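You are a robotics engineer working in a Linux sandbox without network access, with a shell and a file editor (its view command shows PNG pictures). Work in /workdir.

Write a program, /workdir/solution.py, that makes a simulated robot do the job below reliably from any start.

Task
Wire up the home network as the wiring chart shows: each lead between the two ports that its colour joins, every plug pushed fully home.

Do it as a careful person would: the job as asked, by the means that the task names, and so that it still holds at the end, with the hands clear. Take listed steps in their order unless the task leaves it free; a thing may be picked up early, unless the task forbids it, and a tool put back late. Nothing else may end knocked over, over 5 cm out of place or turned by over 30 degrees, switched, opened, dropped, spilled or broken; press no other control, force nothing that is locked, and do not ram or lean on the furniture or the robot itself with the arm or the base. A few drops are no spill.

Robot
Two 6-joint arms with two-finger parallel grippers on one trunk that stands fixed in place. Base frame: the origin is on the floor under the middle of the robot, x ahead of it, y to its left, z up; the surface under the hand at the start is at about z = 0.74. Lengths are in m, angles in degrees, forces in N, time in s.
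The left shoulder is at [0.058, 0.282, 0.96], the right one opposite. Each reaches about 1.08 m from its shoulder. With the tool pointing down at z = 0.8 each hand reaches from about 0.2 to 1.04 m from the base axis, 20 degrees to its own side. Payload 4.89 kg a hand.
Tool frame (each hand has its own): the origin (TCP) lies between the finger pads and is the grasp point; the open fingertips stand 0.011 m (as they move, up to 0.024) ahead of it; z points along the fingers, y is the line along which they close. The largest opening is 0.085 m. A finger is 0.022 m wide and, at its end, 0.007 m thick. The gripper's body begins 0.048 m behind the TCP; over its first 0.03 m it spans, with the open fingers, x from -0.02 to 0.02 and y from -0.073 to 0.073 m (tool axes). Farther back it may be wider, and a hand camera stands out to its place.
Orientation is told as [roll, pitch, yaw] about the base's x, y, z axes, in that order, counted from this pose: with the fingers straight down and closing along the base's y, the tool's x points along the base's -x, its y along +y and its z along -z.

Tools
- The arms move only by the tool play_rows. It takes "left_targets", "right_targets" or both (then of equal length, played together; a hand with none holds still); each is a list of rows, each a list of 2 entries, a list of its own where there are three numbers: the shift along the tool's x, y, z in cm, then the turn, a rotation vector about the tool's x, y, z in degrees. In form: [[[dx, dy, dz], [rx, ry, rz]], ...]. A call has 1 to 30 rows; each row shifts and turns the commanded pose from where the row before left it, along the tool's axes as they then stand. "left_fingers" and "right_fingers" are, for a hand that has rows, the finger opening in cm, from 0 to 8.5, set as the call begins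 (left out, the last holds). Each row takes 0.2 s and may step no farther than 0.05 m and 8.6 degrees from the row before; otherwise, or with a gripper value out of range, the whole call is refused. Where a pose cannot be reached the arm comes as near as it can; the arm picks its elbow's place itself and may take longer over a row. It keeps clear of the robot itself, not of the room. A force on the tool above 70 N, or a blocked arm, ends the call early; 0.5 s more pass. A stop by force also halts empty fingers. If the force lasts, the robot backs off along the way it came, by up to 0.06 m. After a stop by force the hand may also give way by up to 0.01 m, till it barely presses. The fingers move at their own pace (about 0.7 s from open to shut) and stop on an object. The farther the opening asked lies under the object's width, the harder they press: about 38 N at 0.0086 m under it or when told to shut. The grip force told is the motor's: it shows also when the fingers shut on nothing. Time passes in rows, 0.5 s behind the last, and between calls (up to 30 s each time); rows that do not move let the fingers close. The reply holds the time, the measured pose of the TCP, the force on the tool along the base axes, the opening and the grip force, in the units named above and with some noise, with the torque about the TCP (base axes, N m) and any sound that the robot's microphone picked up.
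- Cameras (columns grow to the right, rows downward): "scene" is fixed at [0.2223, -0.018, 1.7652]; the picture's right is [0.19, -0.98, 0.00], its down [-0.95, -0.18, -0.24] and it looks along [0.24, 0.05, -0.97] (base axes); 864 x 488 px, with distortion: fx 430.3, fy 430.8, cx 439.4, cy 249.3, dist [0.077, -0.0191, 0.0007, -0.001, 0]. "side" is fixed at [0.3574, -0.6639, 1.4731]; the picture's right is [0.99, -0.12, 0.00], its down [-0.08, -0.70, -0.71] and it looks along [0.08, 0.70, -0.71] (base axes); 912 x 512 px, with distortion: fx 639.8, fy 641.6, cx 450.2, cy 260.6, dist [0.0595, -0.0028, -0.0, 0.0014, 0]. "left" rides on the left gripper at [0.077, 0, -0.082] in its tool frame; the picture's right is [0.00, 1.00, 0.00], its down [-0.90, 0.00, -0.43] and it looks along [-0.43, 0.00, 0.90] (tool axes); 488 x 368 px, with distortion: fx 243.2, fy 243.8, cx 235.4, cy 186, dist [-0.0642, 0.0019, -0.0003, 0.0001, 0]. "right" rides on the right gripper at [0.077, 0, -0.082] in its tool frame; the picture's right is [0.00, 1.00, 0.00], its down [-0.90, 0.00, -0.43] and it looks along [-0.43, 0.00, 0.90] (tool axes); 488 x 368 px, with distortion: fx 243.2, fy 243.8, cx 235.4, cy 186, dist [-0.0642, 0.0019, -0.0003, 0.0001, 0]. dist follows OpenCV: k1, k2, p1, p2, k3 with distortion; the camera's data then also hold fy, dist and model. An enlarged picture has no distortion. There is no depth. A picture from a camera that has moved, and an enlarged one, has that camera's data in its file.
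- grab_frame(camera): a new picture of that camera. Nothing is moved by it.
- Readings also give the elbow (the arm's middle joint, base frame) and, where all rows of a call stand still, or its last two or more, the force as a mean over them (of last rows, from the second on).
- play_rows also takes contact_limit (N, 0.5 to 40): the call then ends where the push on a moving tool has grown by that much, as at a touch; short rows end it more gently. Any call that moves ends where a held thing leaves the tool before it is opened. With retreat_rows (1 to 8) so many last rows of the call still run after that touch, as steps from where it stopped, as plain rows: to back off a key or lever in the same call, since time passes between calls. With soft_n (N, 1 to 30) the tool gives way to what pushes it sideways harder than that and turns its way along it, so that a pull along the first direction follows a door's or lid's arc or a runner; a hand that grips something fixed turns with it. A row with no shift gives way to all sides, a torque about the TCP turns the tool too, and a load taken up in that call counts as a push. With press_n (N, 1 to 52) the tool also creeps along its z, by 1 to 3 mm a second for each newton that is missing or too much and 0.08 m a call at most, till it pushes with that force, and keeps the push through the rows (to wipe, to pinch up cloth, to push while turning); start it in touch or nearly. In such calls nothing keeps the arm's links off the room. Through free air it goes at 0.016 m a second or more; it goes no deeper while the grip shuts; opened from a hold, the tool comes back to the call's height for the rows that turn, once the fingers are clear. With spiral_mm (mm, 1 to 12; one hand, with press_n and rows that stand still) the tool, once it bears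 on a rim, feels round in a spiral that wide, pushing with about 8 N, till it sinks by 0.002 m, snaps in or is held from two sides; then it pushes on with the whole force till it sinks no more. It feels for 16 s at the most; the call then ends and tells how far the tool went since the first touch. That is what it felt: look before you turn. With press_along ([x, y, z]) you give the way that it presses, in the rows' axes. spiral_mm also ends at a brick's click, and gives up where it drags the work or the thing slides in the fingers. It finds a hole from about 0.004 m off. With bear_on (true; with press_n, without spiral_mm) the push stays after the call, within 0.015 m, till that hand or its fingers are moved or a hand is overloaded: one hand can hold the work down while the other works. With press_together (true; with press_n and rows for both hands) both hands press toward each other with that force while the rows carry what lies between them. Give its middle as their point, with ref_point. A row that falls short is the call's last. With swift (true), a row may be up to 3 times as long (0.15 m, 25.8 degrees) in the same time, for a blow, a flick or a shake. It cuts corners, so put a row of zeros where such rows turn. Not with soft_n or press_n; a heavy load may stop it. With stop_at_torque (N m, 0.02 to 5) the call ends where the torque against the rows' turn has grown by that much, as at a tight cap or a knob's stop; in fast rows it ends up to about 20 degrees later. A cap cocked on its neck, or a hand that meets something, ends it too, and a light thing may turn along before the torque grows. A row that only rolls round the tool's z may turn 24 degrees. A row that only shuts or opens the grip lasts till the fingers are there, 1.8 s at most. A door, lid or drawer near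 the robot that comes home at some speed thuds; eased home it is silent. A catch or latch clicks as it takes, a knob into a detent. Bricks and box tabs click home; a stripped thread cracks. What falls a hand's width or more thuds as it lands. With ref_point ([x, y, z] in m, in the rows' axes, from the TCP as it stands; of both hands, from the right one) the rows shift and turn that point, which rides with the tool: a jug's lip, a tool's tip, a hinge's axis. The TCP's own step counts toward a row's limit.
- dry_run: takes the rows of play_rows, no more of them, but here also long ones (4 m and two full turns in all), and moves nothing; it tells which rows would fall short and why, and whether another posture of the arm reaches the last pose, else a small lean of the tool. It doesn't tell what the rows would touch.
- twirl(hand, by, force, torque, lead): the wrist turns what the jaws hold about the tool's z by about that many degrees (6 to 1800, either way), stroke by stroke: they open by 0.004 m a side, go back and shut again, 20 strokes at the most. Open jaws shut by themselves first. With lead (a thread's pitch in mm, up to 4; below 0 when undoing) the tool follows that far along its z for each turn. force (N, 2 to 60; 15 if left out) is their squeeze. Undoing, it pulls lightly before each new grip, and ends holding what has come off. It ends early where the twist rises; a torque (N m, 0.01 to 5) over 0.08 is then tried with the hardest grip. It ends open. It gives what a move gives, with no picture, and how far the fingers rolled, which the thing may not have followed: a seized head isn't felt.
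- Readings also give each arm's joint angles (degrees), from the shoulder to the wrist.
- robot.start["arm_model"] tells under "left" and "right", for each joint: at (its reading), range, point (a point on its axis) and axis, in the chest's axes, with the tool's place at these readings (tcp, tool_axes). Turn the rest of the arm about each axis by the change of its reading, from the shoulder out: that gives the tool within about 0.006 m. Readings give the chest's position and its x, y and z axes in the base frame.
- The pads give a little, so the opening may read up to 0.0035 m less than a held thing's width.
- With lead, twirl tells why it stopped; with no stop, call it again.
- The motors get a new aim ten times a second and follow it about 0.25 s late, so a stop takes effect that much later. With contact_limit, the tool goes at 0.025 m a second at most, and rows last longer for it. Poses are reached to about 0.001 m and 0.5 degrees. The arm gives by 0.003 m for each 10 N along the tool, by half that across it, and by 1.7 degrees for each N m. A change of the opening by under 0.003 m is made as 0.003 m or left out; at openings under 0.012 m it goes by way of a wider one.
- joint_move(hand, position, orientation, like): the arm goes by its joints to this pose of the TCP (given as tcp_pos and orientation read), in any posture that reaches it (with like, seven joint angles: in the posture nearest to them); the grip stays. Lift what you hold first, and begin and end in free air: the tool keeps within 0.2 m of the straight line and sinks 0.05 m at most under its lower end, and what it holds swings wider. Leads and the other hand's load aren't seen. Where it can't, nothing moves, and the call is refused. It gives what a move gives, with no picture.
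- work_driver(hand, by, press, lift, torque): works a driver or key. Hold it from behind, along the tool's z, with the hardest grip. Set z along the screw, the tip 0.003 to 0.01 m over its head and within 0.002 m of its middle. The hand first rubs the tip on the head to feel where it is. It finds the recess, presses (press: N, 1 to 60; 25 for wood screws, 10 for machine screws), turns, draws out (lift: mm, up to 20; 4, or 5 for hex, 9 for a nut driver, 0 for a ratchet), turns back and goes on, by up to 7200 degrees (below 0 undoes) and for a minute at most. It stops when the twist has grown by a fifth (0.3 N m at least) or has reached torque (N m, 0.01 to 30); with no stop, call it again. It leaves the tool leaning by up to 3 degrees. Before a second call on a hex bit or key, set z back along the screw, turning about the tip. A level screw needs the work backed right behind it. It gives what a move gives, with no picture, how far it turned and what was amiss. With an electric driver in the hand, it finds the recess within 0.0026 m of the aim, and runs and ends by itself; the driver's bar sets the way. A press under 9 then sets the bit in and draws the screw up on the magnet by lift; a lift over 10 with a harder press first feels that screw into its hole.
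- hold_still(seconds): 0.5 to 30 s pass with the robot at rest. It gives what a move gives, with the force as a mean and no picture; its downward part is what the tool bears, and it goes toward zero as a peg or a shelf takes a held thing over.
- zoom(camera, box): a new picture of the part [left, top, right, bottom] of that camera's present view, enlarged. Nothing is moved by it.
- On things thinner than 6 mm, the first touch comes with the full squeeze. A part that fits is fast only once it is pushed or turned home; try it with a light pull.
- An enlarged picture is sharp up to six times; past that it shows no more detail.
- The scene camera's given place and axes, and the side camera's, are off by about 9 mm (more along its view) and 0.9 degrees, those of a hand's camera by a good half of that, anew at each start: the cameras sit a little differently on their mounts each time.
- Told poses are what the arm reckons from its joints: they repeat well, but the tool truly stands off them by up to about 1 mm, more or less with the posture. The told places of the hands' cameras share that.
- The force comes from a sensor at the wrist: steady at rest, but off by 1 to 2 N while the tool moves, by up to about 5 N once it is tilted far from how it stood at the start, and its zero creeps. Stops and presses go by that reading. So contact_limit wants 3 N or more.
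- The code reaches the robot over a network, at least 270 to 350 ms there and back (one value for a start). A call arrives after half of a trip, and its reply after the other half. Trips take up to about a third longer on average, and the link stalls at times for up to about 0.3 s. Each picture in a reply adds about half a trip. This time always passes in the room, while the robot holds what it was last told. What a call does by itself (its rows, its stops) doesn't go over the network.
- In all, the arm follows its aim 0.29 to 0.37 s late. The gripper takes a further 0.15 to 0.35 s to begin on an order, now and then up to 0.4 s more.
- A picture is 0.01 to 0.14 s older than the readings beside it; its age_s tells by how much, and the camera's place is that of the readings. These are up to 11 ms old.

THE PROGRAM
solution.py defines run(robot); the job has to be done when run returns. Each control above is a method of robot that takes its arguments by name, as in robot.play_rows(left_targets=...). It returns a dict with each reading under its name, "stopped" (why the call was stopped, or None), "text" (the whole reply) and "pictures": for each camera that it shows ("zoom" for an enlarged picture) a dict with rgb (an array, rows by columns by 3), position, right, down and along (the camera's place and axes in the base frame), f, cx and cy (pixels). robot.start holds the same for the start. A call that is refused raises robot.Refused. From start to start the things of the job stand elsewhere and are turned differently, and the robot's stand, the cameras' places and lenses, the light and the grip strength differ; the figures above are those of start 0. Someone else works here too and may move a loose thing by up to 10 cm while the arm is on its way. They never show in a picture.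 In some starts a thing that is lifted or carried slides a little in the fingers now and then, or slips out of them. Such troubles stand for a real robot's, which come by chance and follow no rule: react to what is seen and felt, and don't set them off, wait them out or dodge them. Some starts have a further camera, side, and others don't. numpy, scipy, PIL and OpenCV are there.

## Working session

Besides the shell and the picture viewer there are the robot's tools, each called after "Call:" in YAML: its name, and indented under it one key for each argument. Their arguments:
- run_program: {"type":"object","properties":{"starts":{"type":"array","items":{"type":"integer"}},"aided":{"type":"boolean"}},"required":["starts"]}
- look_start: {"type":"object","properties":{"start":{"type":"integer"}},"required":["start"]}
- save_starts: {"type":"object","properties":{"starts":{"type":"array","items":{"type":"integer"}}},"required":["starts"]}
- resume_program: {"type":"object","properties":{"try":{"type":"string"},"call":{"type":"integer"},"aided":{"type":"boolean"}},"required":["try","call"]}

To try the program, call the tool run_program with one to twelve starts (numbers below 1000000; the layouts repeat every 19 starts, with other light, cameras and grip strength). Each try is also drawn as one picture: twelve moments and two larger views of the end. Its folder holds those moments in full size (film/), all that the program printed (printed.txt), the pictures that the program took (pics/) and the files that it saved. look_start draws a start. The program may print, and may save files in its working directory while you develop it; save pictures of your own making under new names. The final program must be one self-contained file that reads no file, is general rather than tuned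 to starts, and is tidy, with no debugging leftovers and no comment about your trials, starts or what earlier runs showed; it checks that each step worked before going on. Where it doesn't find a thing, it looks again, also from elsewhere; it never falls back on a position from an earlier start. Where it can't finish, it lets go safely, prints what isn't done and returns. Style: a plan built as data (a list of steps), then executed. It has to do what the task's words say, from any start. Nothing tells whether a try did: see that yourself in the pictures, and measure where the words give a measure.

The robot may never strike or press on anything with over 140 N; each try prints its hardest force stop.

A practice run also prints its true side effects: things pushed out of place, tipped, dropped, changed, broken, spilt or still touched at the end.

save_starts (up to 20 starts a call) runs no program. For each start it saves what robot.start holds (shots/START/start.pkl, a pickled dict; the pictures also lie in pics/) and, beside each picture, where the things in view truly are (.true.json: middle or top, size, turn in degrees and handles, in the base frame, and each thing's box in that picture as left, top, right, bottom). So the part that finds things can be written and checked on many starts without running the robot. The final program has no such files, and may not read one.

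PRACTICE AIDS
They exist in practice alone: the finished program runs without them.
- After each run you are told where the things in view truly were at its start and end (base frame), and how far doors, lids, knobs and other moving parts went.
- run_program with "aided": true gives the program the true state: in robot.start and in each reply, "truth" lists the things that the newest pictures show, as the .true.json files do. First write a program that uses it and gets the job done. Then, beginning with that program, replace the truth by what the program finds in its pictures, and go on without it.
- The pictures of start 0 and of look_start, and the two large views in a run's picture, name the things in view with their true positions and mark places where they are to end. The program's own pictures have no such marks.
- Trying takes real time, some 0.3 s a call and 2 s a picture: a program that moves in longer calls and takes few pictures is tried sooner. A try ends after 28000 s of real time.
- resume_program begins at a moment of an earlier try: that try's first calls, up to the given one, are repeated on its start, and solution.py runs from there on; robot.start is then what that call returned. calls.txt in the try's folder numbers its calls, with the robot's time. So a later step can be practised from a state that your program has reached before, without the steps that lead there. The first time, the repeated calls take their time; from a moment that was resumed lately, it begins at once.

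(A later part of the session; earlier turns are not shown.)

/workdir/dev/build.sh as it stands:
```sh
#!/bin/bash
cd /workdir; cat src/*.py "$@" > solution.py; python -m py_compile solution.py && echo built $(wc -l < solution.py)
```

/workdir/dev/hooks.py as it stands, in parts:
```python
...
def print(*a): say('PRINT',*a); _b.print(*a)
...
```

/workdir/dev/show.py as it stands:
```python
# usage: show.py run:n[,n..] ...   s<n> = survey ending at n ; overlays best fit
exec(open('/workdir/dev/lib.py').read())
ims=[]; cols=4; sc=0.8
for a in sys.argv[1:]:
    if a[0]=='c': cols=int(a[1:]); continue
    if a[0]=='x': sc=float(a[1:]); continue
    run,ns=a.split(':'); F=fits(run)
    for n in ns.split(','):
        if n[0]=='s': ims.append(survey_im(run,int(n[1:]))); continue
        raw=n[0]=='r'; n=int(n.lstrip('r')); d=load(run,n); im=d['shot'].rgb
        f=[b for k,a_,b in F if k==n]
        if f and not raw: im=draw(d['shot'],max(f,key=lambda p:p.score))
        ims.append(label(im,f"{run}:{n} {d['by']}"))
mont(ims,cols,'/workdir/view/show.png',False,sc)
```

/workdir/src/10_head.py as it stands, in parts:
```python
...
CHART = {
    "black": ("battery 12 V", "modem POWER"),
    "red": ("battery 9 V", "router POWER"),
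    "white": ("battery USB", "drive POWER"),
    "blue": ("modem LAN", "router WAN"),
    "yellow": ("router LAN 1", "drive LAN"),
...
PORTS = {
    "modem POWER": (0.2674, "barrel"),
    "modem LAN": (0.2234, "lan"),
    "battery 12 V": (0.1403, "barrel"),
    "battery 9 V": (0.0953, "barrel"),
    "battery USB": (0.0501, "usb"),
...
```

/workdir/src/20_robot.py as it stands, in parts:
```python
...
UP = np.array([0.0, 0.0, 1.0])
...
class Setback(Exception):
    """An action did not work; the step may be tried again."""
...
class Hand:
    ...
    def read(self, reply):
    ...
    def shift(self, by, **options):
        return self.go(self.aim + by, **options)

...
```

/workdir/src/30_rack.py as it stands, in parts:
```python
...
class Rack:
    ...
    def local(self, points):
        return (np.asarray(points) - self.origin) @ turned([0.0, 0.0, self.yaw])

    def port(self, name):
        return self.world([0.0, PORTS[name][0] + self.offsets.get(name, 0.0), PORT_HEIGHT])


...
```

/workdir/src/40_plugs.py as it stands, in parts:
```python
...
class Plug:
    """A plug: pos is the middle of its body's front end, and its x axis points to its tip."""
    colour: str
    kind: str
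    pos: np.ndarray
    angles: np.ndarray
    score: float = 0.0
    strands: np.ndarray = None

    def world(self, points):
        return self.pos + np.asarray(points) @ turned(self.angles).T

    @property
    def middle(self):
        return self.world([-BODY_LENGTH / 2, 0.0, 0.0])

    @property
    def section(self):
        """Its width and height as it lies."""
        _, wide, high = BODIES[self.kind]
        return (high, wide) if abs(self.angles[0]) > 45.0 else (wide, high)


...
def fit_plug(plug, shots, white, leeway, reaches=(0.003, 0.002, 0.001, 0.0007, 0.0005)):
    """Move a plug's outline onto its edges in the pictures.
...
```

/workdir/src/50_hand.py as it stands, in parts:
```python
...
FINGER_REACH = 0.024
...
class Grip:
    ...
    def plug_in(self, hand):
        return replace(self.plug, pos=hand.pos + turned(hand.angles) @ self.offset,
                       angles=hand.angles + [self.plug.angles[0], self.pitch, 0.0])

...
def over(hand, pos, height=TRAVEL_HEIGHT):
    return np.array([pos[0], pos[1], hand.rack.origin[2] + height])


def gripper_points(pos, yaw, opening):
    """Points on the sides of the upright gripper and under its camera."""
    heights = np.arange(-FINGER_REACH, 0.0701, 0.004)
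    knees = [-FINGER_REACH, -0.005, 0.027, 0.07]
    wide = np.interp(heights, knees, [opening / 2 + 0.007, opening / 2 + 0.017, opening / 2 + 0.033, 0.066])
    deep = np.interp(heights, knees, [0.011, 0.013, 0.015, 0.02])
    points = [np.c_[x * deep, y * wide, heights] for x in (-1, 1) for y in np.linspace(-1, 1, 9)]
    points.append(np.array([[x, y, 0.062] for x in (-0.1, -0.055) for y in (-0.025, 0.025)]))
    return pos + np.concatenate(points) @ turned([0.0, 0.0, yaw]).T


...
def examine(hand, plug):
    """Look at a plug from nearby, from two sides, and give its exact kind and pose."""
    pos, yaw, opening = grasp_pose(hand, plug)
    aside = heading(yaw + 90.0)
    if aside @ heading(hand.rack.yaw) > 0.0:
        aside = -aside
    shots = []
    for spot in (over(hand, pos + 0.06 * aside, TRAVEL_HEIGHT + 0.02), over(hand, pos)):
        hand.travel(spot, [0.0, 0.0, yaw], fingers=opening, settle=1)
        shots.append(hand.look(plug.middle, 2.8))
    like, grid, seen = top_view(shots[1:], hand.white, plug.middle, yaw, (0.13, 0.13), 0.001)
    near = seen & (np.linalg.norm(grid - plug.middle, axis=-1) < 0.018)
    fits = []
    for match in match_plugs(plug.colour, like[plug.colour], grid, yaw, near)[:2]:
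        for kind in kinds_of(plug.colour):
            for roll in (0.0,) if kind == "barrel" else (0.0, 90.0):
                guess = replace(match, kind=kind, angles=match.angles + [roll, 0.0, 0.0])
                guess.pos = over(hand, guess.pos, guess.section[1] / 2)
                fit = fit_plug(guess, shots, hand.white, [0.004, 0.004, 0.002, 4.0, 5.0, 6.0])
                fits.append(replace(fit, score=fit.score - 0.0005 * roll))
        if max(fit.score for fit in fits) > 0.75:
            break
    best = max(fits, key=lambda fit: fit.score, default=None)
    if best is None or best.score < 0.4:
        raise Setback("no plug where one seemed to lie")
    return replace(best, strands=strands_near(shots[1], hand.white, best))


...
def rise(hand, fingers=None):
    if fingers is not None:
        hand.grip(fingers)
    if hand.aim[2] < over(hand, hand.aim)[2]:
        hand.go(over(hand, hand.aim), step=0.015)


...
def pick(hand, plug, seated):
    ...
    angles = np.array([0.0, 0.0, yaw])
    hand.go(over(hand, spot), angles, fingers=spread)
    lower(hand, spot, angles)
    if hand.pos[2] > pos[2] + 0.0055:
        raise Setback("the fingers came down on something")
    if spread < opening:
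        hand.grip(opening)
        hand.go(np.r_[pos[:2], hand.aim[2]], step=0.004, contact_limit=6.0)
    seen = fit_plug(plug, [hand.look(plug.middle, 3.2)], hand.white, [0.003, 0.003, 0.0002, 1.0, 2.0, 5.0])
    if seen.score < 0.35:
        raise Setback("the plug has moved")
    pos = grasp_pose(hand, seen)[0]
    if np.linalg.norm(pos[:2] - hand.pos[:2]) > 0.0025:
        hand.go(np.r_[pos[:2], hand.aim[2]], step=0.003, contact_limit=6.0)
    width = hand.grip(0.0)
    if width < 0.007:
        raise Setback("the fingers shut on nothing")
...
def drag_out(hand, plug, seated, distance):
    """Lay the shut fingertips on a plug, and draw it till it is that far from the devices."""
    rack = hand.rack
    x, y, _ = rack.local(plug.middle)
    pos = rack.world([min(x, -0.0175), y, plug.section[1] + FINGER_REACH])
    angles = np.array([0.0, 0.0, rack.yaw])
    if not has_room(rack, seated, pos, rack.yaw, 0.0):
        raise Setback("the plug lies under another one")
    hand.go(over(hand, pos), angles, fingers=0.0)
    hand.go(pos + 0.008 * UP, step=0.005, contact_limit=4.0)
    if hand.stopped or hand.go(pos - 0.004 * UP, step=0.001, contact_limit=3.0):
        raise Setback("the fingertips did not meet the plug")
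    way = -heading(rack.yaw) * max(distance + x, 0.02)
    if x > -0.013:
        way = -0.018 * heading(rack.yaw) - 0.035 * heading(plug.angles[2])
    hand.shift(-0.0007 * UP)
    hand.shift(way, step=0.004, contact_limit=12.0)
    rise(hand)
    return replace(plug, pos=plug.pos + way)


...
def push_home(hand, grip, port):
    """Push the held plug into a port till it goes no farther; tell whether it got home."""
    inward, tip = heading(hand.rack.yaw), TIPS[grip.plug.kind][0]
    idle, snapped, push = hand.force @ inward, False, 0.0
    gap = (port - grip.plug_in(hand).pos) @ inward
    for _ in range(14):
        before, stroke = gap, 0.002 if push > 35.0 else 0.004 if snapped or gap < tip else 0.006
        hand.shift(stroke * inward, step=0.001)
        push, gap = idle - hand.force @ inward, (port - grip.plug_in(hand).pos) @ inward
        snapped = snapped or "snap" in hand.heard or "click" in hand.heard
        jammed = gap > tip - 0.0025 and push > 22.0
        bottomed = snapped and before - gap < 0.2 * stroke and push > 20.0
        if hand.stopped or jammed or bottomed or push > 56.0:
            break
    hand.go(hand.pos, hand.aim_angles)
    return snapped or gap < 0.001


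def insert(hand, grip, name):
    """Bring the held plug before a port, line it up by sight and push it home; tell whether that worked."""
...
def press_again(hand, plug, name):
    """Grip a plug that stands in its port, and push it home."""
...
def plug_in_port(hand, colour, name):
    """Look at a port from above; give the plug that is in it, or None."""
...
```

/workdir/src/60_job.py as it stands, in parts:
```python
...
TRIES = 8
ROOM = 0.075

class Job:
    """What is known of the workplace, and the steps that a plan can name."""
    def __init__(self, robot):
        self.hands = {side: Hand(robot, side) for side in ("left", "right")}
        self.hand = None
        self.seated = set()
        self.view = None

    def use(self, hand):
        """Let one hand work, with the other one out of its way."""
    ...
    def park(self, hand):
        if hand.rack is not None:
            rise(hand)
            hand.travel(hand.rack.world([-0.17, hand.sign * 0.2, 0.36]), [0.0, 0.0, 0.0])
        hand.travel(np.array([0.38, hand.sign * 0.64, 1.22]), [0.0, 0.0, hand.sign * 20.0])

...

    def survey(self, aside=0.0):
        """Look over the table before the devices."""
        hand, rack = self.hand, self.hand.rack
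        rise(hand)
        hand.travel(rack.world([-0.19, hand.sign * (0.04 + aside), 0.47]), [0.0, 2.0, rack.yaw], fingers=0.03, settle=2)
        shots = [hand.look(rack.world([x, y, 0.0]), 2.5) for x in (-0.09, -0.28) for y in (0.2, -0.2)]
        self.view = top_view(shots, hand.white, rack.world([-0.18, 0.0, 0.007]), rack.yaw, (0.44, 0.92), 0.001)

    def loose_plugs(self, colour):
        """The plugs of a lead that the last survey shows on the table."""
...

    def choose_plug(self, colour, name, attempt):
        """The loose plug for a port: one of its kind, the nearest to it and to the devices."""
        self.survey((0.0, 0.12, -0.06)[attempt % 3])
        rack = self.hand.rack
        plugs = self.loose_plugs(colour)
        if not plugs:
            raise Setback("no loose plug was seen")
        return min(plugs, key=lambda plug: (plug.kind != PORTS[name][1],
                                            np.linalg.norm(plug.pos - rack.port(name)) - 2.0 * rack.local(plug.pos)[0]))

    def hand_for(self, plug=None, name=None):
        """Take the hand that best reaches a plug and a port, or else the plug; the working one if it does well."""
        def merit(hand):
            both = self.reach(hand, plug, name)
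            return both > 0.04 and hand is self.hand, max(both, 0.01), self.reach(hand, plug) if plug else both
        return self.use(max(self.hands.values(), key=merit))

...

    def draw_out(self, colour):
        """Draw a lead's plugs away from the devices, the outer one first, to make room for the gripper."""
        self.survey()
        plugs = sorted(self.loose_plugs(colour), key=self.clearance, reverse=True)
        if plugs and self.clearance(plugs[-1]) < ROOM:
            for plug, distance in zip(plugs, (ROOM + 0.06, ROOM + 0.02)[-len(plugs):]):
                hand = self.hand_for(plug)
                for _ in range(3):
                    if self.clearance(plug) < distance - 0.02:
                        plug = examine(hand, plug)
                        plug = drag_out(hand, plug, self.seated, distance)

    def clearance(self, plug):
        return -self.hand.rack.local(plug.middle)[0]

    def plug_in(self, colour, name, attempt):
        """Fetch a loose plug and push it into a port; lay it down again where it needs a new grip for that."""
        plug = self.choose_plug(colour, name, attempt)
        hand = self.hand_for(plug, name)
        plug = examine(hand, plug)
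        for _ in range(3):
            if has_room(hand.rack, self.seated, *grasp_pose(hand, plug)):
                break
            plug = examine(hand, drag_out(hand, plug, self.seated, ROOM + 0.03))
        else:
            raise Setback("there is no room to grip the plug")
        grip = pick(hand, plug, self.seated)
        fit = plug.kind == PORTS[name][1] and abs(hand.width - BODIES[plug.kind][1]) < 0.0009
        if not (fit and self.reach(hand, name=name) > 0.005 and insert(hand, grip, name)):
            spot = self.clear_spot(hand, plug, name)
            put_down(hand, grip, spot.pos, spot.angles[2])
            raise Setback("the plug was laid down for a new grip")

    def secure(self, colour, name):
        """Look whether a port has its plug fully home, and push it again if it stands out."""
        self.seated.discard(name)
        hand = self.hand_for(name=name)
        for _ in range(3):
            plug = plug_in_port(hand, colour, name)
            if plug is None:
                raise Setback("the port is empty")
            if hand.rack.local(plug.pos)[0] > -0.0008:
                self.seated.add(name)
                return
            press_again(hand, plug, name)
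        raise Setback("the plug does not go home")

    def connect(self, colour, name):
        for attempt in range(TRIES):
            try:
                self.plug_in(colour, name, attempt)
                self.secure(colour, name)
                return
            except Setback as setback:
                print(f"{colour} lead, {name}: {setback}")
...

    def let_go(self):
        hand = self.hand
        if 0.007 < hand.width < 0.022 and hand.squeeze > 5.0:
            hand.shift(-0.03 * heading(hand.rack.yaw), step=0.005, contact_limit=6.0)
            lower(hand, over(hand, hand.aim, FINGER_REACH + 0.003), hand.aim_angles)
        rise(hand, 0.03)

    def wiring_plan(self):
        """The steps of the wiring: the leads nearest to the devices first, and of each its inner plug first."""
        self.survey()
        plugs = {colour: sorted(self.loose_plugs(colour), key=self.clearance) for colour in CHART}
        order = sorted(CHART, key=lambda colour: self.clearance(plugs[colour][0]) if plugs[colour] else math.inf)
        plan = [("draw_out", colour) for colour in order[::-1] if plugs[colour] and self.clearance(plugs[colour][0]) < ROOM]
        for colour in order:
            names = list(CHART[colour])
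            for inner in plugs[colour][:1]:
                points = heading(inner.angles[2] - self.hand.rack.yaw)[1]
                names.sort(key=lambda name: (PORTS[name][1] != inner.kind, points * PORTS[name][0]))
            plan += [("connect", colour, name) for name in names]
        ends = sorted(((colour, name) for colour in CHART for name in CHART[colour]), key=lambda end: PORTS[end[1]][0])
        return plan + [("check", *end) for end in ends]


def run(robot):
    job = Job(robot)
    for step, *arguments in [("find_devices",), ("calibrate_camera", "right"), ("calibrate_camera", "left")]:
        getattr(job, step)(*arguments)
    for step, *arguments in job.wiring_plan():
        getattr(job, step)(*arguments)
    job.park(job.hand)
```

```bash
cd /workdir; for s in 0 11; do tail -n +10 runs/010_start$s/out.txt | grep -v '^ ' | cut -c1-200; done; tail -n +9 runs/010_start9/out.txt | grep -v -E 'loose_plugs|  port ' | cut -c1-190 | head -90; tail -1 runs/010_start9/out.txt
```

```text
[   96 c56 p28] loose_plugs  blue -> (<blue lan [ 518.4 -279.8  747.2] [  0.   0. -60.] s0.97> <blue lan [ 550.4 -255.8  747.2] [  0.   0. -60.] s0.94>) 
[  104 c60 p30] examine left -> <blue lan [ 519.4 -278.6  745. ] [  1.8  -1.5 -56.6] s0.96> err [ 2.4 -0.  -1. ] yaw -0.6 tilt 90
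[  115 c63 p30]      stop at [ 519.7 -278.2  776.8] [-0.3  0.5  0.8] w 0.0
[  122 c66 p30] drag_out left  0.1350 -> <blue lan [ 473.4 -278.6  745. ] [  1.8  -1.5 -56.6] s0.96> 
[  127 c70 p32] examine left -> <blue lan [ 551.5 -254.7  745.1] [  1.   -1.  -55.8] s0.96> err [ 1.5 -0.2 -0.9] yaw 0.2 tilt 90
[  138 c73 p32]      stop at [ 552.1 -253.8  776.9] [-0.2  0.1  0.6] w 0.0
[  144 c76 p32] drag_out left  0.0950 -> <blue lan [ 513.4 -254.8  745.1] [  1.   -1.  -55.8] s0.96> 
[  148 c81 p36] loose_plugs  yellow -> (<yellow lan [562.  232.2 747.2] [ 0.  0. 90.] s0.97> <yellow lan [602.  234.3 747.2] [ 0.  0. 90.] s0.69>) 
[  157 c85 p38] examine left -> <yellow lan [560.9 231.8 747. ] [-2.7 -0.  93.9] s0.94> err [-0.2 -0.5  1. ] yaw -0.1 tilt 90
[  168 c88 p38]      stop at [559.1 230.5 776.7] [-0.2  0.1  0.7] w 0.0
[  177 c91 p38] drag_out left  0.1350 -> <yellow lan [473.  231.7 747. ] [-2.7 -0.  93.9] s0.94> 
[  182 c95 p40] examine left -> <yellow lan [600.6 234.3 747.8] [-1.6  1.  93.4] s0.66> err [-0.5  0.1  1.8] yaw -0.6 tilt 90
[  182 c95 p40] drag_out left <yellow lan [600.6 234.3 747.8] [-1.6  1.  93.4] s0.66>  0.0950 SETBACK the plug lies under another one
[  182 c95 p40] Traceback (most recent call last):
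<run_path>.Setback: the plug lies under another one

[  182 c95 p40] END real 156
[   96 c56 p28] loose_plugs  black -> (<black barrel [612.6 263.8 747. ] [ 0.  0. 80.] s0.92> <black barrel [573.6 272.8 747. ] [ 0.  0. 80.] s0.90>) 
[  105 c60 p30] examine left -> <black barrel [573.8 272.3 745.7] [-0.5 -0.6 80.2] s0.79> err [-0.2 -0.7 -0.3] yaw 0.2 tilt 90
[  116 c63 p30]      stop at [574.4 272.7 775.6] [0.2 0.7 0.7] w 0.0
[  123 c66 p30] drag_out left  0.1350 -> <black barrel [522.6 272.4 745.7] [-0.5 -0.6 80.2] s0.79> 
[  128 c70 p32] examine left -> <black barrel [613.7 265.7 744.6] [-1.1 -1.2 80.3] s0.83> err [ 0.7 -0.3 -1.4] yaw 0.3 tilt 90
[  139 c73 p32]      stop at [614.2 265.1 775.9] [0.3 0.3 0.6] w 0.0
[  146 c76 p32] drag_out left  0.0950 -> <black barrel [562.6 265.8 744.6] [-1.1 -1.2 80.3] s0.83> 
[  149 c81 p36] loose_plugs  blue -> (<blue lan [ 602.3 -208.2  747. ] [   0.    0. -110.] s0.91> <blue lan [ 639.2 -223.2  747. ] [   0.    0. -110.] s0.84>) 
[  158 c85 p38] examine left -> <blue lan [ 601.5 -208.7  745.5] [   2.    -0.6 -112. ] s0.78> err [-0.1 -1.4 -0.5] yaw 0.0 tilt 90
[  170 c88 p38]      stop at [ 599.5 -208.1  776.7] [ 0.1 -0.2  0.5] w 0.0
[  178 c91 p38] drag_out left  0.1350 -> <blue lan [ 522.3 -208.7  745.5] [   2.    -0.6 -112. ] s0.78> 
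[  191 c97 p40] examine right -> <blue lan [ 638.7 -221.8  745.6] [   2.4   -0.2 -112. ] s0.90> err [-0.   0.6 -0.4] yaw -0.0 tilt 90
[  191 c97 p40] drag_out right <blue lan [ 638.7 -221.8  745.6] [   2.4   -0.2 -112. ] s0.90>  0.0950 SETBACK the plug lies under another one
[  191 c97 p40] Traceback (most recent call last):
<run_path>.Setback: the plug lies under another one

[  191 c97 p40] END real 164
[   88 c51 p24] wiring_plan  -> ((draw_out yellow) (connect yellow drive LAN) (connect yellow router LAN 1) (connect blue modem LAN) (connect blue router WAN) (connect red battery 9 V) (conn
[  105 c60 p30] examine left -> <yellow lan [531.6 190.3 746.1] [ -2.8  -0.1 112.4] s0.91> err [-0.1 -0.1  0.1] yaw -0.6 tilt 90
[  117 c63 p30]      stop at [533.1 189.8 776.9] [-0.1  0.4  1.4] w 0.0
[  125 c66 p30] drag_out left  0.1350 -> <yellow lan [472.3 190.3 746.1] [ -2.8  -0.1 112.4] s0.91> 
[  131 c70 p32] examine left -> <yellow lan [568.4 205.4 747.1] [ -2.5   0.8 112.5] s0.90> err [-0.2 -0.   1.1] yaw -0.5 tilt 90
[  143 c73 p32]      stop at [566.9 205.4 777. ] [-0.2 -0.2  1.5] w 0.0
[  150 c76 p32] drag_out left  0.0950 -> <yellow lan [512.3 205.4 747.1] [ -2.5   0.8 112.5] s0.90> 
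[  170 c87 p38] examine right -> <yellow lan [532.8 205.7 746.4] [ -1.5  -1.  118.1] s0.87> err [ 1.  -0.8 -0.6] yaw -0.9 tilt 94
[  182 c92 p39] pick right  -> <grip [ 14.69   0.   -18.77] p-0.9 roll0> w 0.0148 z 26.2 s0.84 err [ 0.3 -1.2 -0.6] yaw -1.5 tilt 94
[  212 c96 p40]  check_grip right  -> <grip [ 15.63   0.34 -18.68] p-0.7 roll0> s0.49 moved [0.9 0.3 0.1] [-0.   0.3 -0.4] err [-0.3  0.3 -1. ] yaw -0.1 tilt 93
[  227 c105 p40]    push dy,dz [ 0.3 -0.6] [-0.9 -0.1] gap:force 13.5:1 8.6:4 7.1:10 5.0:16 1.4:18 0.9:28 1.0:3
[  231 c107 p40] insert right drive LAN -> True 
[  234 c109 p41] plug_in_port right yellow drive LAN -> <yellow lan [ 595.2 -311.3  785.2] [-0.  -0.  -0.1] s0.85> gap 0.4
[  247 c118 p47] examine right -> <yellow lan [531.9 113.7 746.8] [ -1.8   1.6 103.9] s0.79> err [ 0.4 -0.6 -0.3] yaw -0.1 tilt 89
[  258 c123 p48] pick right  -> <grip [ 14.23   0.   -18.35] p1.2 roll0> w 0.0153 z 25.6 s1.00 err [-0.1 -1.8 -0.3] yaw 0.0 tilt 89
[  278 c127 p49]  check_grip right  -> <grip [ 15.66   0.35 -18.24] p1.7 roll0> s0.58 moved [1.4 0.3 0.1] [-0.   0.5 -0.1] err [-0.6  0.2 -0.3] yaw -0.1 tilt 90
[  294 c136 p49]    push dy,dz [-0.6 -0.3] [-1.1 -0.5] gap:force 13.5:4 8.1:4 5.7:9 2.4:10 1.2:19 1.1:30 1.2:3
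[  298 c138 p49] insert right router LAN 1 -> True 
[  300 c140 p50] plug_in_port right yellow router LAN 1 -> <yellow lan [ 595.6 -151.4  785.2] [-0.  0.  0.] s0.78> gap -0.2
[  312 c149 p56] examine right -> <blue lan [ 501.4 -281.1  745.5] [  0.3  -0.3 -74.7] s0.65> err [ 1.9  0.2 -1.5] yaw 0.3 tilt 90
[  312 c149 p56]    plough 0.0
[  332 c157 p57] pick right  -> <grip [ 14.07  -0.   -19.1 ] p-0.5 roll0> w 0.0148 z 28.2 s1.00 err [ 1.8  1.2 -1.5] yaw -0.8 tilt 89
[  360 c161 p58]  check_grip right  -> <grip [ 13.99   0.09 -19.12] p-0.6 roll0> s0.53 moved [-0.1  0.1 -0. ] [ 0.  -0.1  0. ] err [-1.2  0.2  1.1] yaw -0.1 tilt 91
[  375 c170 p58]    push dy,dz [-0.4 -1. ] [-0.3 -0.8] gap:force 12.8:-2 8.4:5 6.6:12 4.5:15 1.7:18 1.6:28 1.7:2
[  379 c172 p58] insert right modem LAN -> True 
[  381 c174 p59] plug_in_port right blue modem LAN -> <blue lan [595.2 184.2 785.1] [ 0.1 -0.  -0.6] s0.88> gap 0.0
[  394 c183 p65] examine right -> <blue lan [ 475.  -240.9  745.3] [  0.2  -0.6 -93.1] s0.75> err [ 2.9  0.4 -0.7] yaw -0.1 tilt 90
[  405 c188 p66] pick right  -> <grip [ 14.59   0.   -18.99] p-0.5 roll0> w 0.0148 z 25.2 s0.93 err [ 2.6  0.3 -0.7] yaw -0.2 tilt 90
[  421 c192 p67]  check_grip right  -> <grip [ 15.1    0.35 -18.93] p-1.3 roll0> s0.66 moved [0.5 0.4 0.1] [-0.  -0.8 -0.7] err [ 1.2  1.2 -1.8] yaw 0.1 tilt 91
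[  437 c201 p67]    push dy,dz [ 0.6 -0.5] [-0.8  0.5] gap:force 13.0:1 9.1:8 6.3:10 3.5:14 0.3:15 0.3:28 0.4:-2
[  441 c203 p67] insert right router WAN -> True 
[  442 c205 p68] plug_in_port right blue router WAN -> <blue lan [ 595.7 -107.3  785.2] [ 0.  -0.   0.2] s0.83> gap -0.3
[  455 c214 p74] examine right -> <red barrel [ 486.3 -204.6  746.1] [ -0.1   0.4 -88.6] s0.66> err [2.2 0.5 0.1] yaw 0.4 tilt 90
[  455 c214 p74]    plough 0.0
[  475 c222 p75] pick right  -> <grip [ 13.04   0.   -18.24] p0.3 roll0> w 0.012 z 27.1 s0.96 err [2.5 1.4 0. ] yaw -1.0 tilt 90
[  495 c226 p76]  check_grip right  -> <grip [ 13.99   0.12 -18.15] p0.4 roll0> s0.57 moved [0.9 0.1 0.1] [-0.   0.  -0.3] err [-0.8  0.7 -0.4] yaw -0.4 tilt 90
[  508 c234 p76]    push dy,dz [ 0.  -0.1] [ 0.5 -1.3] gap:force 11.5:-0 7.0:4 4.8:9 1.0:11 0.9:22 1.0:-3
[  512 c236 p76] insert right battery 9 V -> True 
[  514 c238 p77] plug_in_port right red battery 9 V -> <red barrel [595.1  56.  785.2] [-0.1 -0.  -0.4] s0.86> gap 0.2
[  526 c247 p83] examine right -> <red barrel [ 447.6 -155.6  744.9] [ -2.   -0.9 -88.1] s0.78> err [ 1.6  0.5 -1.1] yaw -0.1 tilt 90
[  535 c250 p83]      stop at [ 447.1 -153.3  764.1] [ 1.3 -0.4  1. ] w 0.0237
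[  538 c253 p84] pick right  -> <grip [ 15.47   0.   -19.43] p-0.9 roll0> w 0.012 z 25.3 s1.00 err [ 1.8  0.5 -1.1] yaw 0.1 tilt 90
[  554 c257 p85]  check_grip right  -> <grip [ 16.01   0.43 -19.4 ] p-1.3 roll0> s0.59 moved [0.5 0.4 0. ] [-0.  -0.4 -0.8] err [ 0.5  0.9 -1.6] yaw -0.8 tilt 89
[  570 c266 p85]    push dy,dz [0.3 0.4] [-0.2 -0.1] gap:force 10.9:-0 7.0:5 4.7:11 1.1:11 0.1:22 0.0:31 -0.0:2
[  574 c268 p85] insert right router POWER -> True 
[  575 c270 p86] plug_in_port right red router POWER -> <red barrel [595.4 -64.3 785.2] [-0.1 -0.  -0.2] s0.99> gap -0.1
[  588 c279 p92] examine right -> <black barrel [454.6 211.9 746.8] [ -2.6   3.6 115.4] s0.72> err [ 0.6 -1.1  0.8] yaw -1.6 tilt 90
[  600 c284 p93] pick right  -> <grip [ 12.5   -0.   -18.38] p3.2 roll0> w 0.012 z 25.2 s0.63 err [ 1.1 -3.1  0.8] yaw -1.7 tilt 90
[  616 c288 p94]  check_grip right  -> <grip [ 13.08   0.3  -18.34] p3.7 roll0> s0.45 moved [0.6 0.3 0.1] [ 0.1  0.5 -0.1] err [-2.3  0.1  0.5] yaw 0.1 tilt 93
[  631 c297 p94]    push dy,dz [ 0.5 -0.3] [ 0.5 -0.7] gap:force 12.3:2 8.5:10 7.3:16 3.9:18 2.9:27 2.9:38 3.0:2
[  636 c299 p94] insert right battery 12 V -> True 
[  638 c301 p95] plug_in_port right black battery 12 V -> <black barrel [596.3 100.9 785.2] [ 0.  -0.  -0.5] s0.60> gap -1.0
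[  657 c312 p101] examine left -> <black barrel [417.6 196.  744.6] [ -0.7   0.5 106.4] s0.80> err [-0.4  1.  -1.4] yaw 0.4 tilt 90
[  668 c317 p102] pick left  -> <grip [ 14.51  -0.   -19.67] p0.0 roll0> w 0.012 z 24.1 s1.00 err [-0.5  1.3 -1.5] yaw 0.3 tilt 90
[  684 c321 p103]  check_grip left  -> <grip [ 13.43   0.38 -19.79] p-0.3 roll0> s0.50 moved [-1.1  0.4 -0.1] [-0.  -0.4 -0.5] err [ 0.3  0.2 -2.1] yaw -0.6 tilt 90
[  699 c330 p103]    push dy,dz [ 0.4 -0.6] [1.1 0.7] gap:force 10.7:0 6.4:4 4.6:10 3.1:17 -1.0:16 -1.0:29 -1.1:3
[  703 c332 p103] insert left modem POWER -> True 
[  704 c334 p104] plug_in_port left black modem POWER -> <black barrel [594.2 227.7 786.1] [ 0.  -0.  -0.1] s0.57> gap -0.2
[  726 c345 p110] examine right -> <white barrel [333.7 125.7 745.5] [ -1.8   0.5 112.9] s0.95> err [ 0.8 -1.3 -0.5] yaw -0.1 tilt 90
[  737 c350 p111] pick right  -> <grip [ 14.39   0.   -18.78] p0.4 roll0> w 0.012 z 25.0 s0.95 err [ 0.2 -2.1 -0.5] yaw 0.3 tilt 90
[  765 c354 p112]  check_grip right  -> <grip [ 14.77   0.09 -18.76] p0.7 roll0> s0.20 moved [0.4 0.1 0. ] [-0.   0.2 -0.1] err [-0.7  0.6 -0.6] yaw -0.1 tilt 90
[  780 c363 p112]    push dy,dz [ 0.4 -0.2] [ 0.3 -0.1] gap:force 11.4:-0 7.8:7 6.1:14 2.7:14 1.6:25 1.5:34 1.5:2
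[  785 c365 p112] insert right drive POWER -> True 
[  786 c367 p113] plug_in_port right white drive POWER -> <white barrel [ 595.7 -269.3  785.2] [0.2 0.  0.1] s0.97> gap -0.1
[  800 c376 p119] examine right -> <white usb [311.3  37.6 744.4] [ -0.4   0.8 113.7] s0.73> err [ 0.4 -0.7 -0.6] yaw 179.7 tilt 90
[  812 c381 p120] pick right  -> <grip [ 14.56   0.   -20.36] p0.6 roll0> w 0.0168 z 25.4 s0.91 err [ 0.1 -1.5 -0.6] yaw 179.5 tilt 90
[  832 c385 p121]  check_grip right  -> <grip [ 14.71   0.57 -20.39] p0.6 roll0> s0.66 moved [ 0.1  0.6 -0. ] [-0.1 -0.  -0.7] err [-1.9  0.9  1.1] yaw 179.5 tilt 89
[  846 c393 p121]    push dy,dz [-0.  -0.8] [-0.1 -1.8] gap:force 10.9:3 10.4:18 2.8:13 1.9:20 1.8:31 1.9:1
[  850 c395 p121] insert right battery USB -> True 
[  851 c397 p122] plug_in_port right white battery USB -> <white usb [595.3  11.2 785.2] [-0.1  0.  -0.2] s0.90> gap 0.0
[  855 c399 p123] plug_in_port right yellow drive LAN -> <yellow lan [ 595.9 -311.   785.2] [ 0.   0.  -1.4] s0.84> gap -0.4
[  857 c401 p124] plug_in_port right white drive POWER -> <white barrel [ 595.5 -269.2  785.2] [ 0.3  0.  -0.1] s0.97> gap 0.1
[  859 c403 p125] plug_in_port right yellow router LAN 1 -> <yellow lan [ 595.9 -151.6  785.2] [0.1 0.  0.2] s0.89> gap -0.5
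[  862 c405 p126] plug_in_port right blue router WAN -> <blue lan [ 595.9 -107.2  785.2] [ 0.1 -0.  -0.1] s0.88> gap -0.4
[  864 c407 p127] plug_in_port right red router POWER -> <red barrel [595.2 -63.9 785.2] [ 0.  -0.  -0.9] s1.00> gap 0.1
[  866 c409 p128] plug_in_port right white battery USB -> <white usb [595.3  11.1 785.2] [-0.1  0.  -0.2] s0.91> gap -0.0
[  868 c411 p129] plug_in_port right red battery 9 V -> <red barrel [595.4  55.5 785.2] [-0.1 -0.   0.5] s0.87> gap -0.2
[  870 c413 p130] plug_in_port right black battery 12 V -> <black barrel [596.6 100.6 785.2] [ 0.   0.  -0.4] s0.61> gap -1.3
[  872 c415 p131] plug_in_port right blue modem LAN -> <blue lan [595.2 183.3 785.1] [-0.2 -0.   1. ] s0.89> gap 0.0
[  884 c419 p132] plug_in_port left black modem POWER -> <black barrel [594.1 227.7 786.1] [ 0.  -0.  -0.1] s0.57> gap -0.0
[  891 c421 p132] END real 1126
[  891 c421 p132] END real 1126
```

```bash
cd /workdir; sed -i 's#glob.glob(f./workdir/runs/{run}\*.)\[0\]#rundir(run)#' dev/lib.py; cat >> dev/lib.py <<'E'
def rundir(run):
    return glob.glob(f"/workdir/runs/{run.replace('/','_start')}"+('' if '/' in run else '*'))[0]
E
python dev/show.py 010/9:56,57,74,75,92,93,94,95,103,112,121,40 c4 x0.8; cp view/show.png view/s1.png; python dev/show.py 010/9:s36,s45,s54,s63,s72,s81,s90,s108,s117 c3 x1
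```

```text
(no output)
```

View /workdir/view/s1.png

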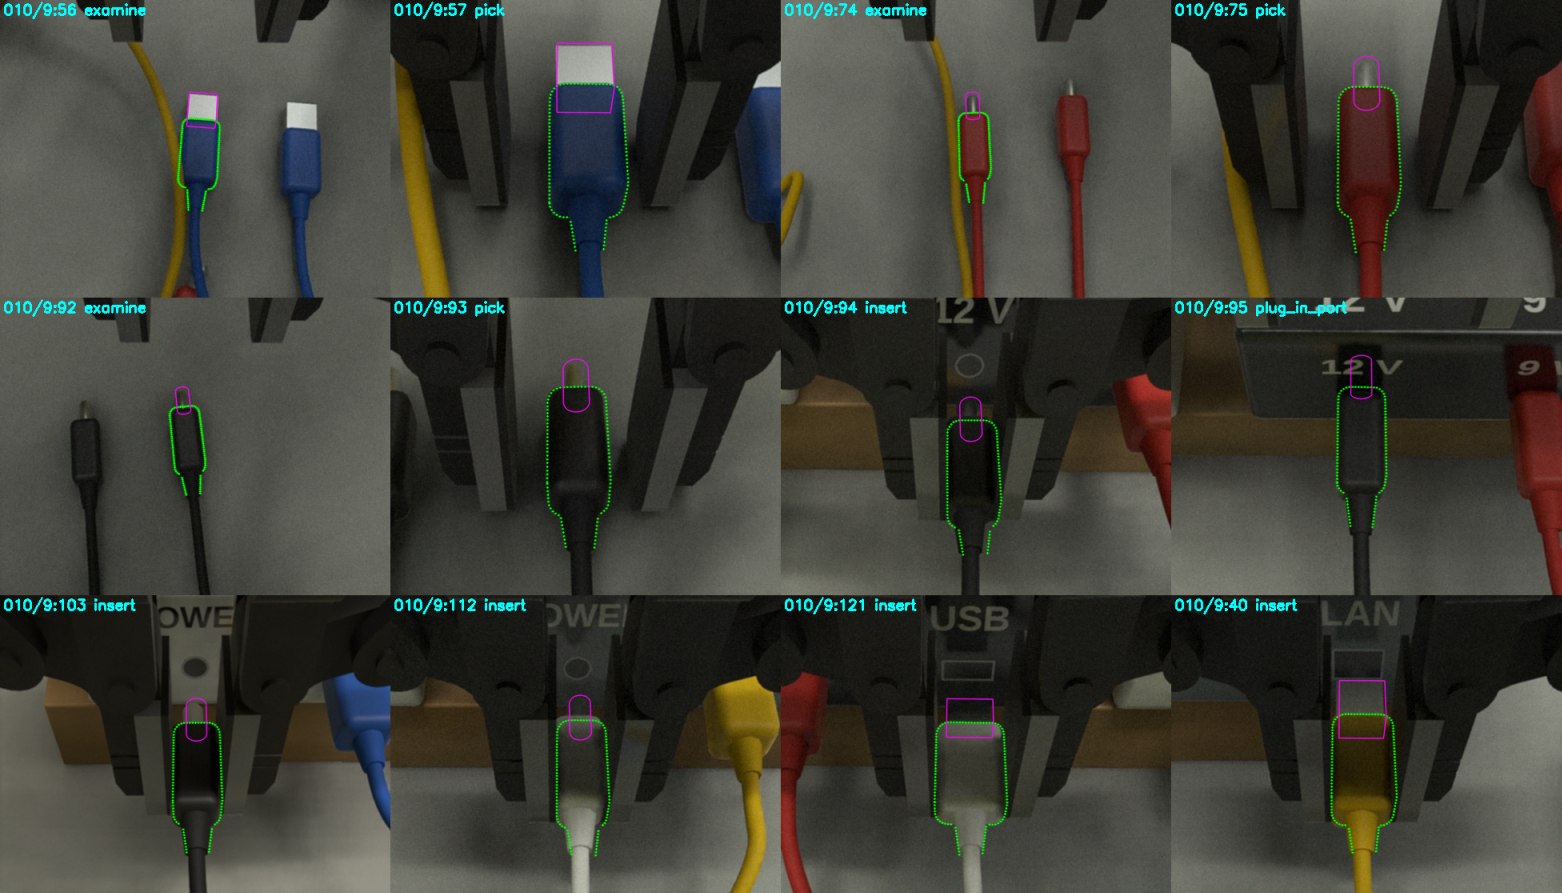

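View /workdir/view/show.png

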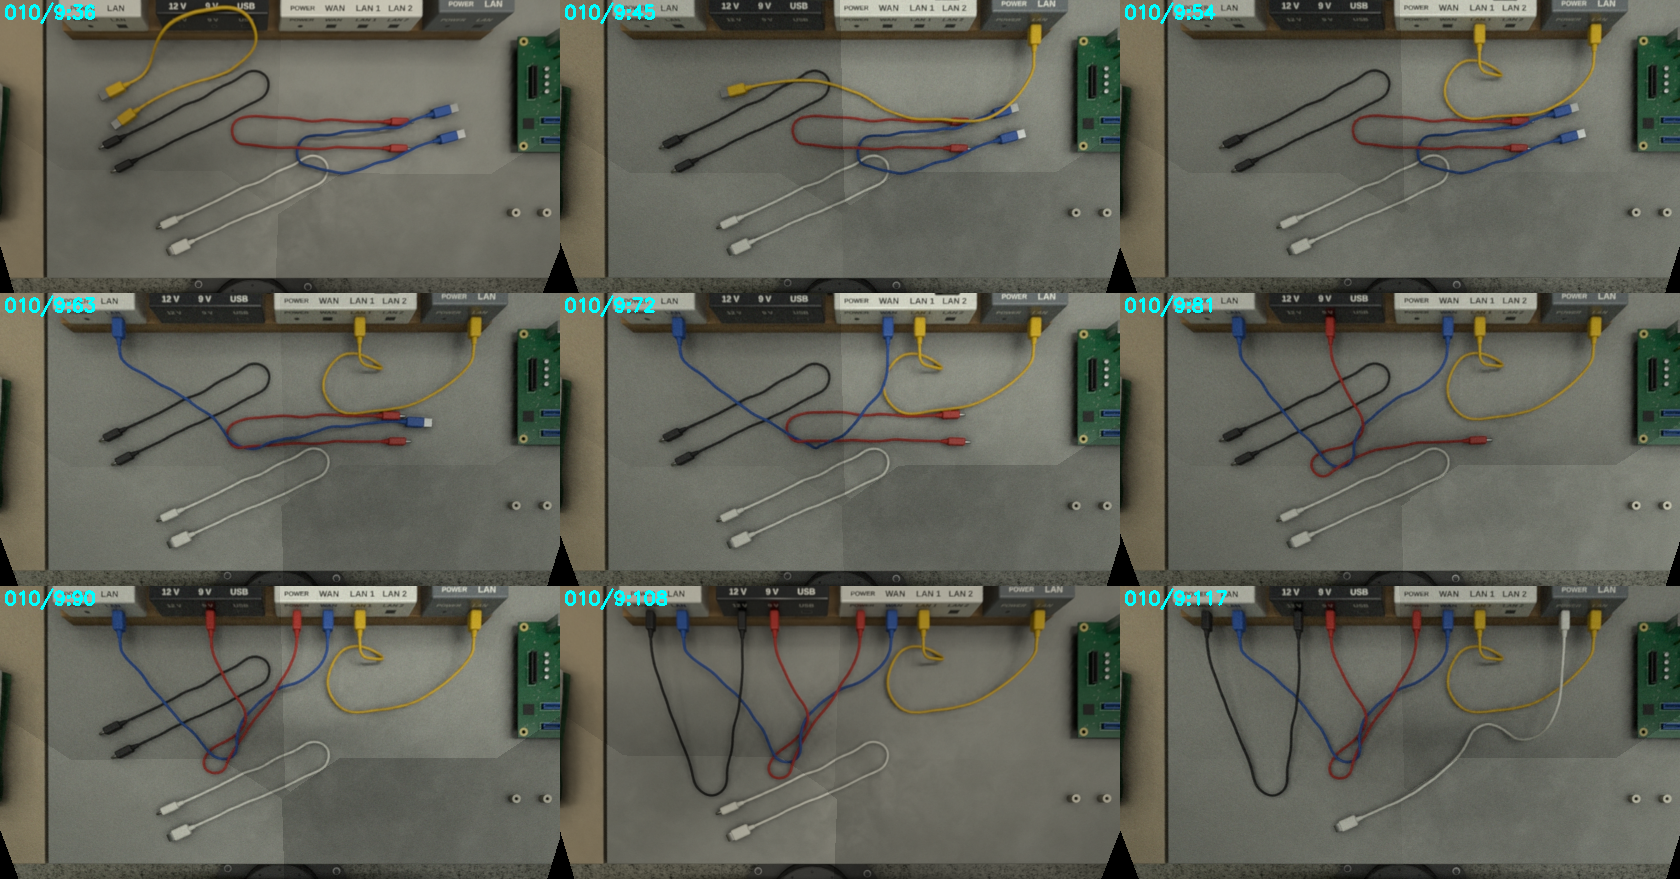

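```bash
cd /workdir; cat > dev/ed.py <<'E'
class F:
    def __init__(s,p): s.p='/workdir/'+p; s.t=open(s.p).read()
    def cut(s,a,b,new):
        i=s.t.index(a); j=s.t.index(b,i) if b else len(s.t); s.t=s.t[:i]+new+s.t[j:]; return s
    def rep(s,a,b):
        assert a in s.t, a
        s.t=s.t.replace(a,b); return s
    def save(s): open(s.p,'w').write(s.t)
E
python - <<'E'
import sys; sys.path.insert(0,'/workdir')
from dev.ed import F
f=F('src/50_hand.py')
f.rep('''    heights = np.arange(-FINGER_REACH, 0.0701, 0.004)
    knees = [-FINGER_REACH, -0.005, 0.027, 0.07]
    wide = np.interp(heights, knees, [opening / 2 + 0.007, opening / 2 + 0.017, opening / 2 + 0.033, 0.066])
    deep = np.interp(heights, knees, [0.011, 0.013, 0.015, 0.02])
''','''    heights = np.arange(-FINGER_REACH, 0.0701, 0.004)
    wide = np.interp(heights, [-FINGER_REACH, -0.005, 0.027, 0.07], [opening / 2 + 0.007, opening / 2 + 0.017, opening / 2 + 0.033, 0.066])
    deep = np.interp(heights, [-FINGER_REACH, 0.027, 0.046, 0.047], [0.011, 0.015, 0.015, 0.02])
''')
f.rep('''    return replace(best, strands=''','''    if abs(best.angles[1]) < 4.5 and best.middle[2] < over(hand, best.pos, best.section[1] / 2 + 0.002)[2]:
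        flat = replace(best, pos=over(hand, best.pos, best.section[1] / 2), angles=best.angles * [0, 0, 1] + [90.0 * best.on_side, 0, 0])
        best = fit_plug(flat, shots[1:], hand.white, [0.002, 0.002, 0.00005, 0.1, 0.1, 3.0], (0.002, 0.001, 0.0007, 0.0005))
    return replace(best, strands=''')
f.rep("[0.003, 0.003, 0.0002, 1.0, 2.0, 5.0]","[0.003, 0.003, 0.00005, 0.5, 0.2, 5.0]")
f.rep("hand.shift(-0.0007 * UP)","hand.shift(-0.0013 * UP)")
f.rep("pos = rack.world([min(x, -0.0175), y,","pos = rack.world([min(x + 0.003, -0.0175), y,")
f.rep("max(distance + x, 0.02)","(distance + x + 0.022)")
f.rep('''    rise(hand)
    return replace(plug, pos=plug.pos + way)''','''    rise(hand)
    return replace(plug, pos=plug.pos + 0.75 * way)''')
f.rep('''        jammed = gap > tip - 0.0025 and push > 22.0
        bottomed = snapped and before - gap < 0.2 * stroke and push > 20.0
        if hand.stopped or jammed or bottomed or push > 56.0:
''','''        stalled = before - gap < 0.15 * stroke and push > 22.0
        if hand.stopped or push > 56.0 or (stalled and (snapped or gap > tip - 0.004)):
''')
f.rep('''    near = seen & (np.linalg.norm(grid - plug.middle, axis=-1) < 0.018)''','''    near = seen & (np.linalg.norm(grid - plug.middle, axis=-1) < 0.02)''')
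f.save()
f=F('src/40_plugs.py')
f.rep('''    @property
    def section(self):''','''    @property
    def on_side(self):
        return abs(self.angles[0]) > 45.0

    @property
    def section(self):''').rep("if abs(self.angles[0]) > 45.0 else (wide","if self.on_side else (wide")
f.save()
f=F('src/60_job.py')
f.rep('''        self.seated = set()
        self.view = None
''','''        self.seated = set()
        self.view = None
        self.attempt = 0
''')
f.rep('''    def survey(self, aside=0.0):
        """Look over the table before the devices."""
        hand, rack = self.hand, self.hand.rack
''','''    def survey(self):
        """Look over the table before the devices, from another place at each new attempt."""
        hand, rack, aside = self.hand, self.hand.rack, (0.0, 0.12, -0.06)[self.attempt % 3]
''')
f.rep("def choose_plug(self, colour, name, attempt):","def choose_plug(self, colour, name):").rep("self.survey((0.0, 0.12, -0.06)[attempt % 3])","self.survey()")
f.cut('    def draw_out(','    def clearance(','''    def draw_out(self, colour):
        """Draw a lead's plugs away from the devices, the outer one first, to make room for the gripper."""
        self.survey()
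        plugs = sorted(self.loose_plugs(colour), key=self.clearance)
        if plugs and self.clearance(plugs[0]) < ROOM:
            for plug, distance in reversed(list(zip(plugs, (ROOM, ROOM + 0.033)))):
                for _ in range(4):
                    if self.clearance(plug) < distance + 0.01:
                        plug = examine(self.hand_for(plug), plug)
                    if self.clearance(plug) > distance - 0.004:
                        break
                    plug = drag_out(self.hand, plug, self.seated, distance)

''')
f.rep("def plug_in(self, colour, name, attempt):","def plug_in(self, colour, name):").rep("self.choose_plug(colour, name, attempt)","self.choose_plug(colour, name)")
f.rep("drag_out(hand, plug, self.seated, ROOM + 0.03)","drag_out(hand, plug, self.seated, max(ROOM, self.clearance(plug) + 0.015))")
f.rep('''            raise Setback("the plug was laid down for a new grip")
''','''            raise Setback("the plug was laid down for a new grip")
        self.seated.add(name)
''')
f.cut('    def secure(','    def let_go(','''    def secure(self, colour, name):
        """Look whether a port has its plug, and push that again if it stands out."""
        hand = self.hand_for(name=name)
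        for _ in range(3):
            plug = plug_in_port(hand, colour, name)
            if plug is None:
                self.seated.discard(name)
                return False
            if hand.rack.local(plug.pos)[0] > -0.0009:
                return True
            press_again(hand, plug, name)
        raise Setback("the plug does not go home")

    def connect(self, colour, name):
        """See to it that a port has its plug fully home."""
        if name not in self.seated or not self.secure(colour, name):
            self.plug_in(colour, name)
            if not self.secure(colour, name):
                raise Setback("the plug did not stay in")

''')
f.cut('    def wiring_plan(',None,'''    def wiring_plan(self):
        """The steps of the wiring: the leads nearest to the devices first, and of each the nearer port first."""
        self.survey()
        plugs = {colour: sorted(self.loose_plugs(colour), key=self.clearance) for colour in CHART}
        order = sorted(CHART, key=lambda colour: self.clearance(plugs[colour][0]) if plugs[colour] else math.inf)
        plan = [("draw_out", colour) for colour in order[::-1] if plugs[colour] and self.clearance(plugs[colour][0]) < ROOM]
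        for colour in order:
            start = plugs[colour][0].pos if plugs[colour] else self.hand.rack.origin
            names = sorted(CHART[colour], key=lambda name: (PORTS[name][1] == "barrel", np.linalg.norm(self.hand.rack.port(name) - start)))
            plan += [("connect", colour, name) for name in names]
        return plan

    def execute(self, plan):
        """Carry out each step, trying again after a setback; give the steps that were not done."""
        undone = []
        for step, *arguments in plan:
            for self.attempt in range(TRIES):
                try:
                    getattr(self, step)(*arguments)
                    break
                except Setback as setback:
                    print(f"{step} {', '.join(arguments)}: {setback}")
                    self.let_go()
            else:
                undone.append((step, *arguments))
        return undone


def run(robot):
    job = Job(robot)
    job.execute([("find_devices",), ("calibrate_camera", "right"), ("calibrate_camera", "left")])
    job.execute(job.wiring_plan())
    ends = sorted(((colour, name) for colour in CHART for name in CHART[colour]), key=lambda end: PORTS[end[1]][0])
    print("not done:", job.execute([("connect", *end) for end in ends]))
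    job.park(job.hand)
''')
f.rep("ROOM = 0.075","ROOM = 0.072")
f.save()
E
cat > dev/log.sh <<'E'
#!/bin/bash
# compact view of a run's log
for d in "$@"; do echo "== $d"; grep -v -E 'loose_plugs|   port \[|calibrate_camera| start$' /workdir/runs/$d/out.txt | sed -E 's/  +/ /g; s/\[ /[/g; s/ c[0-9]+ p/ p/' | cut -c1-${W:-150}; done
E
cat > dev/brief.py <<'E'
# one line per notable event
import sys,re,glob
for a in sys.argv[1:]:
  for d in sorted(glob.glob('/workdir/runs/'+a+'*')):
    print('==',d.split('/')[-1]); n=0; mx=0; sc=[]
    for l in open(d+'/out.txt'):
        l=re.sub(r' +',' ',l.rstrip()).replace('[ ','[')
        show=any(k in l for k in ('PRINT','STOP','REACH','plough','Traceback','Error','press_again','put_down','END','heard','-> None','-> False','drag_out')) and 'calibrate' not in l and 'SETBACK' not in l
        if 'port None' in l: show=True
        m=re.search(r'gap:force (.*)',l)
        if m: mx=max(mx,max(int(v.split(':')[1]) for v in m[1].split())); n+=1
        m=re.search(r'err \[(.*?)\]',l)
        if m and max(abs(float(v)) for v in m[1].split())>2.9: show=True
        m=re.search(r'> s(\d\.\d\d) moved',l)
        if m: sc.append(m[1][2:])
        m=re.search(r' s(\d\.\d\d)>',l)
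        if m and float(m[1])<0.55 and 'loose' not in l: show=True
        m=re.search(r'gap (-?\d+\.\d)$',l)
        if m and float(m[1])>0.6: show=True
        if show: print(l[:170])
    print('pushes',n,'max',mx,'inhand',' '.join(sc))
E
chmod +x dev/log.sh; dev/build.sh dev/hooks.py
```

```text
built 1213
```

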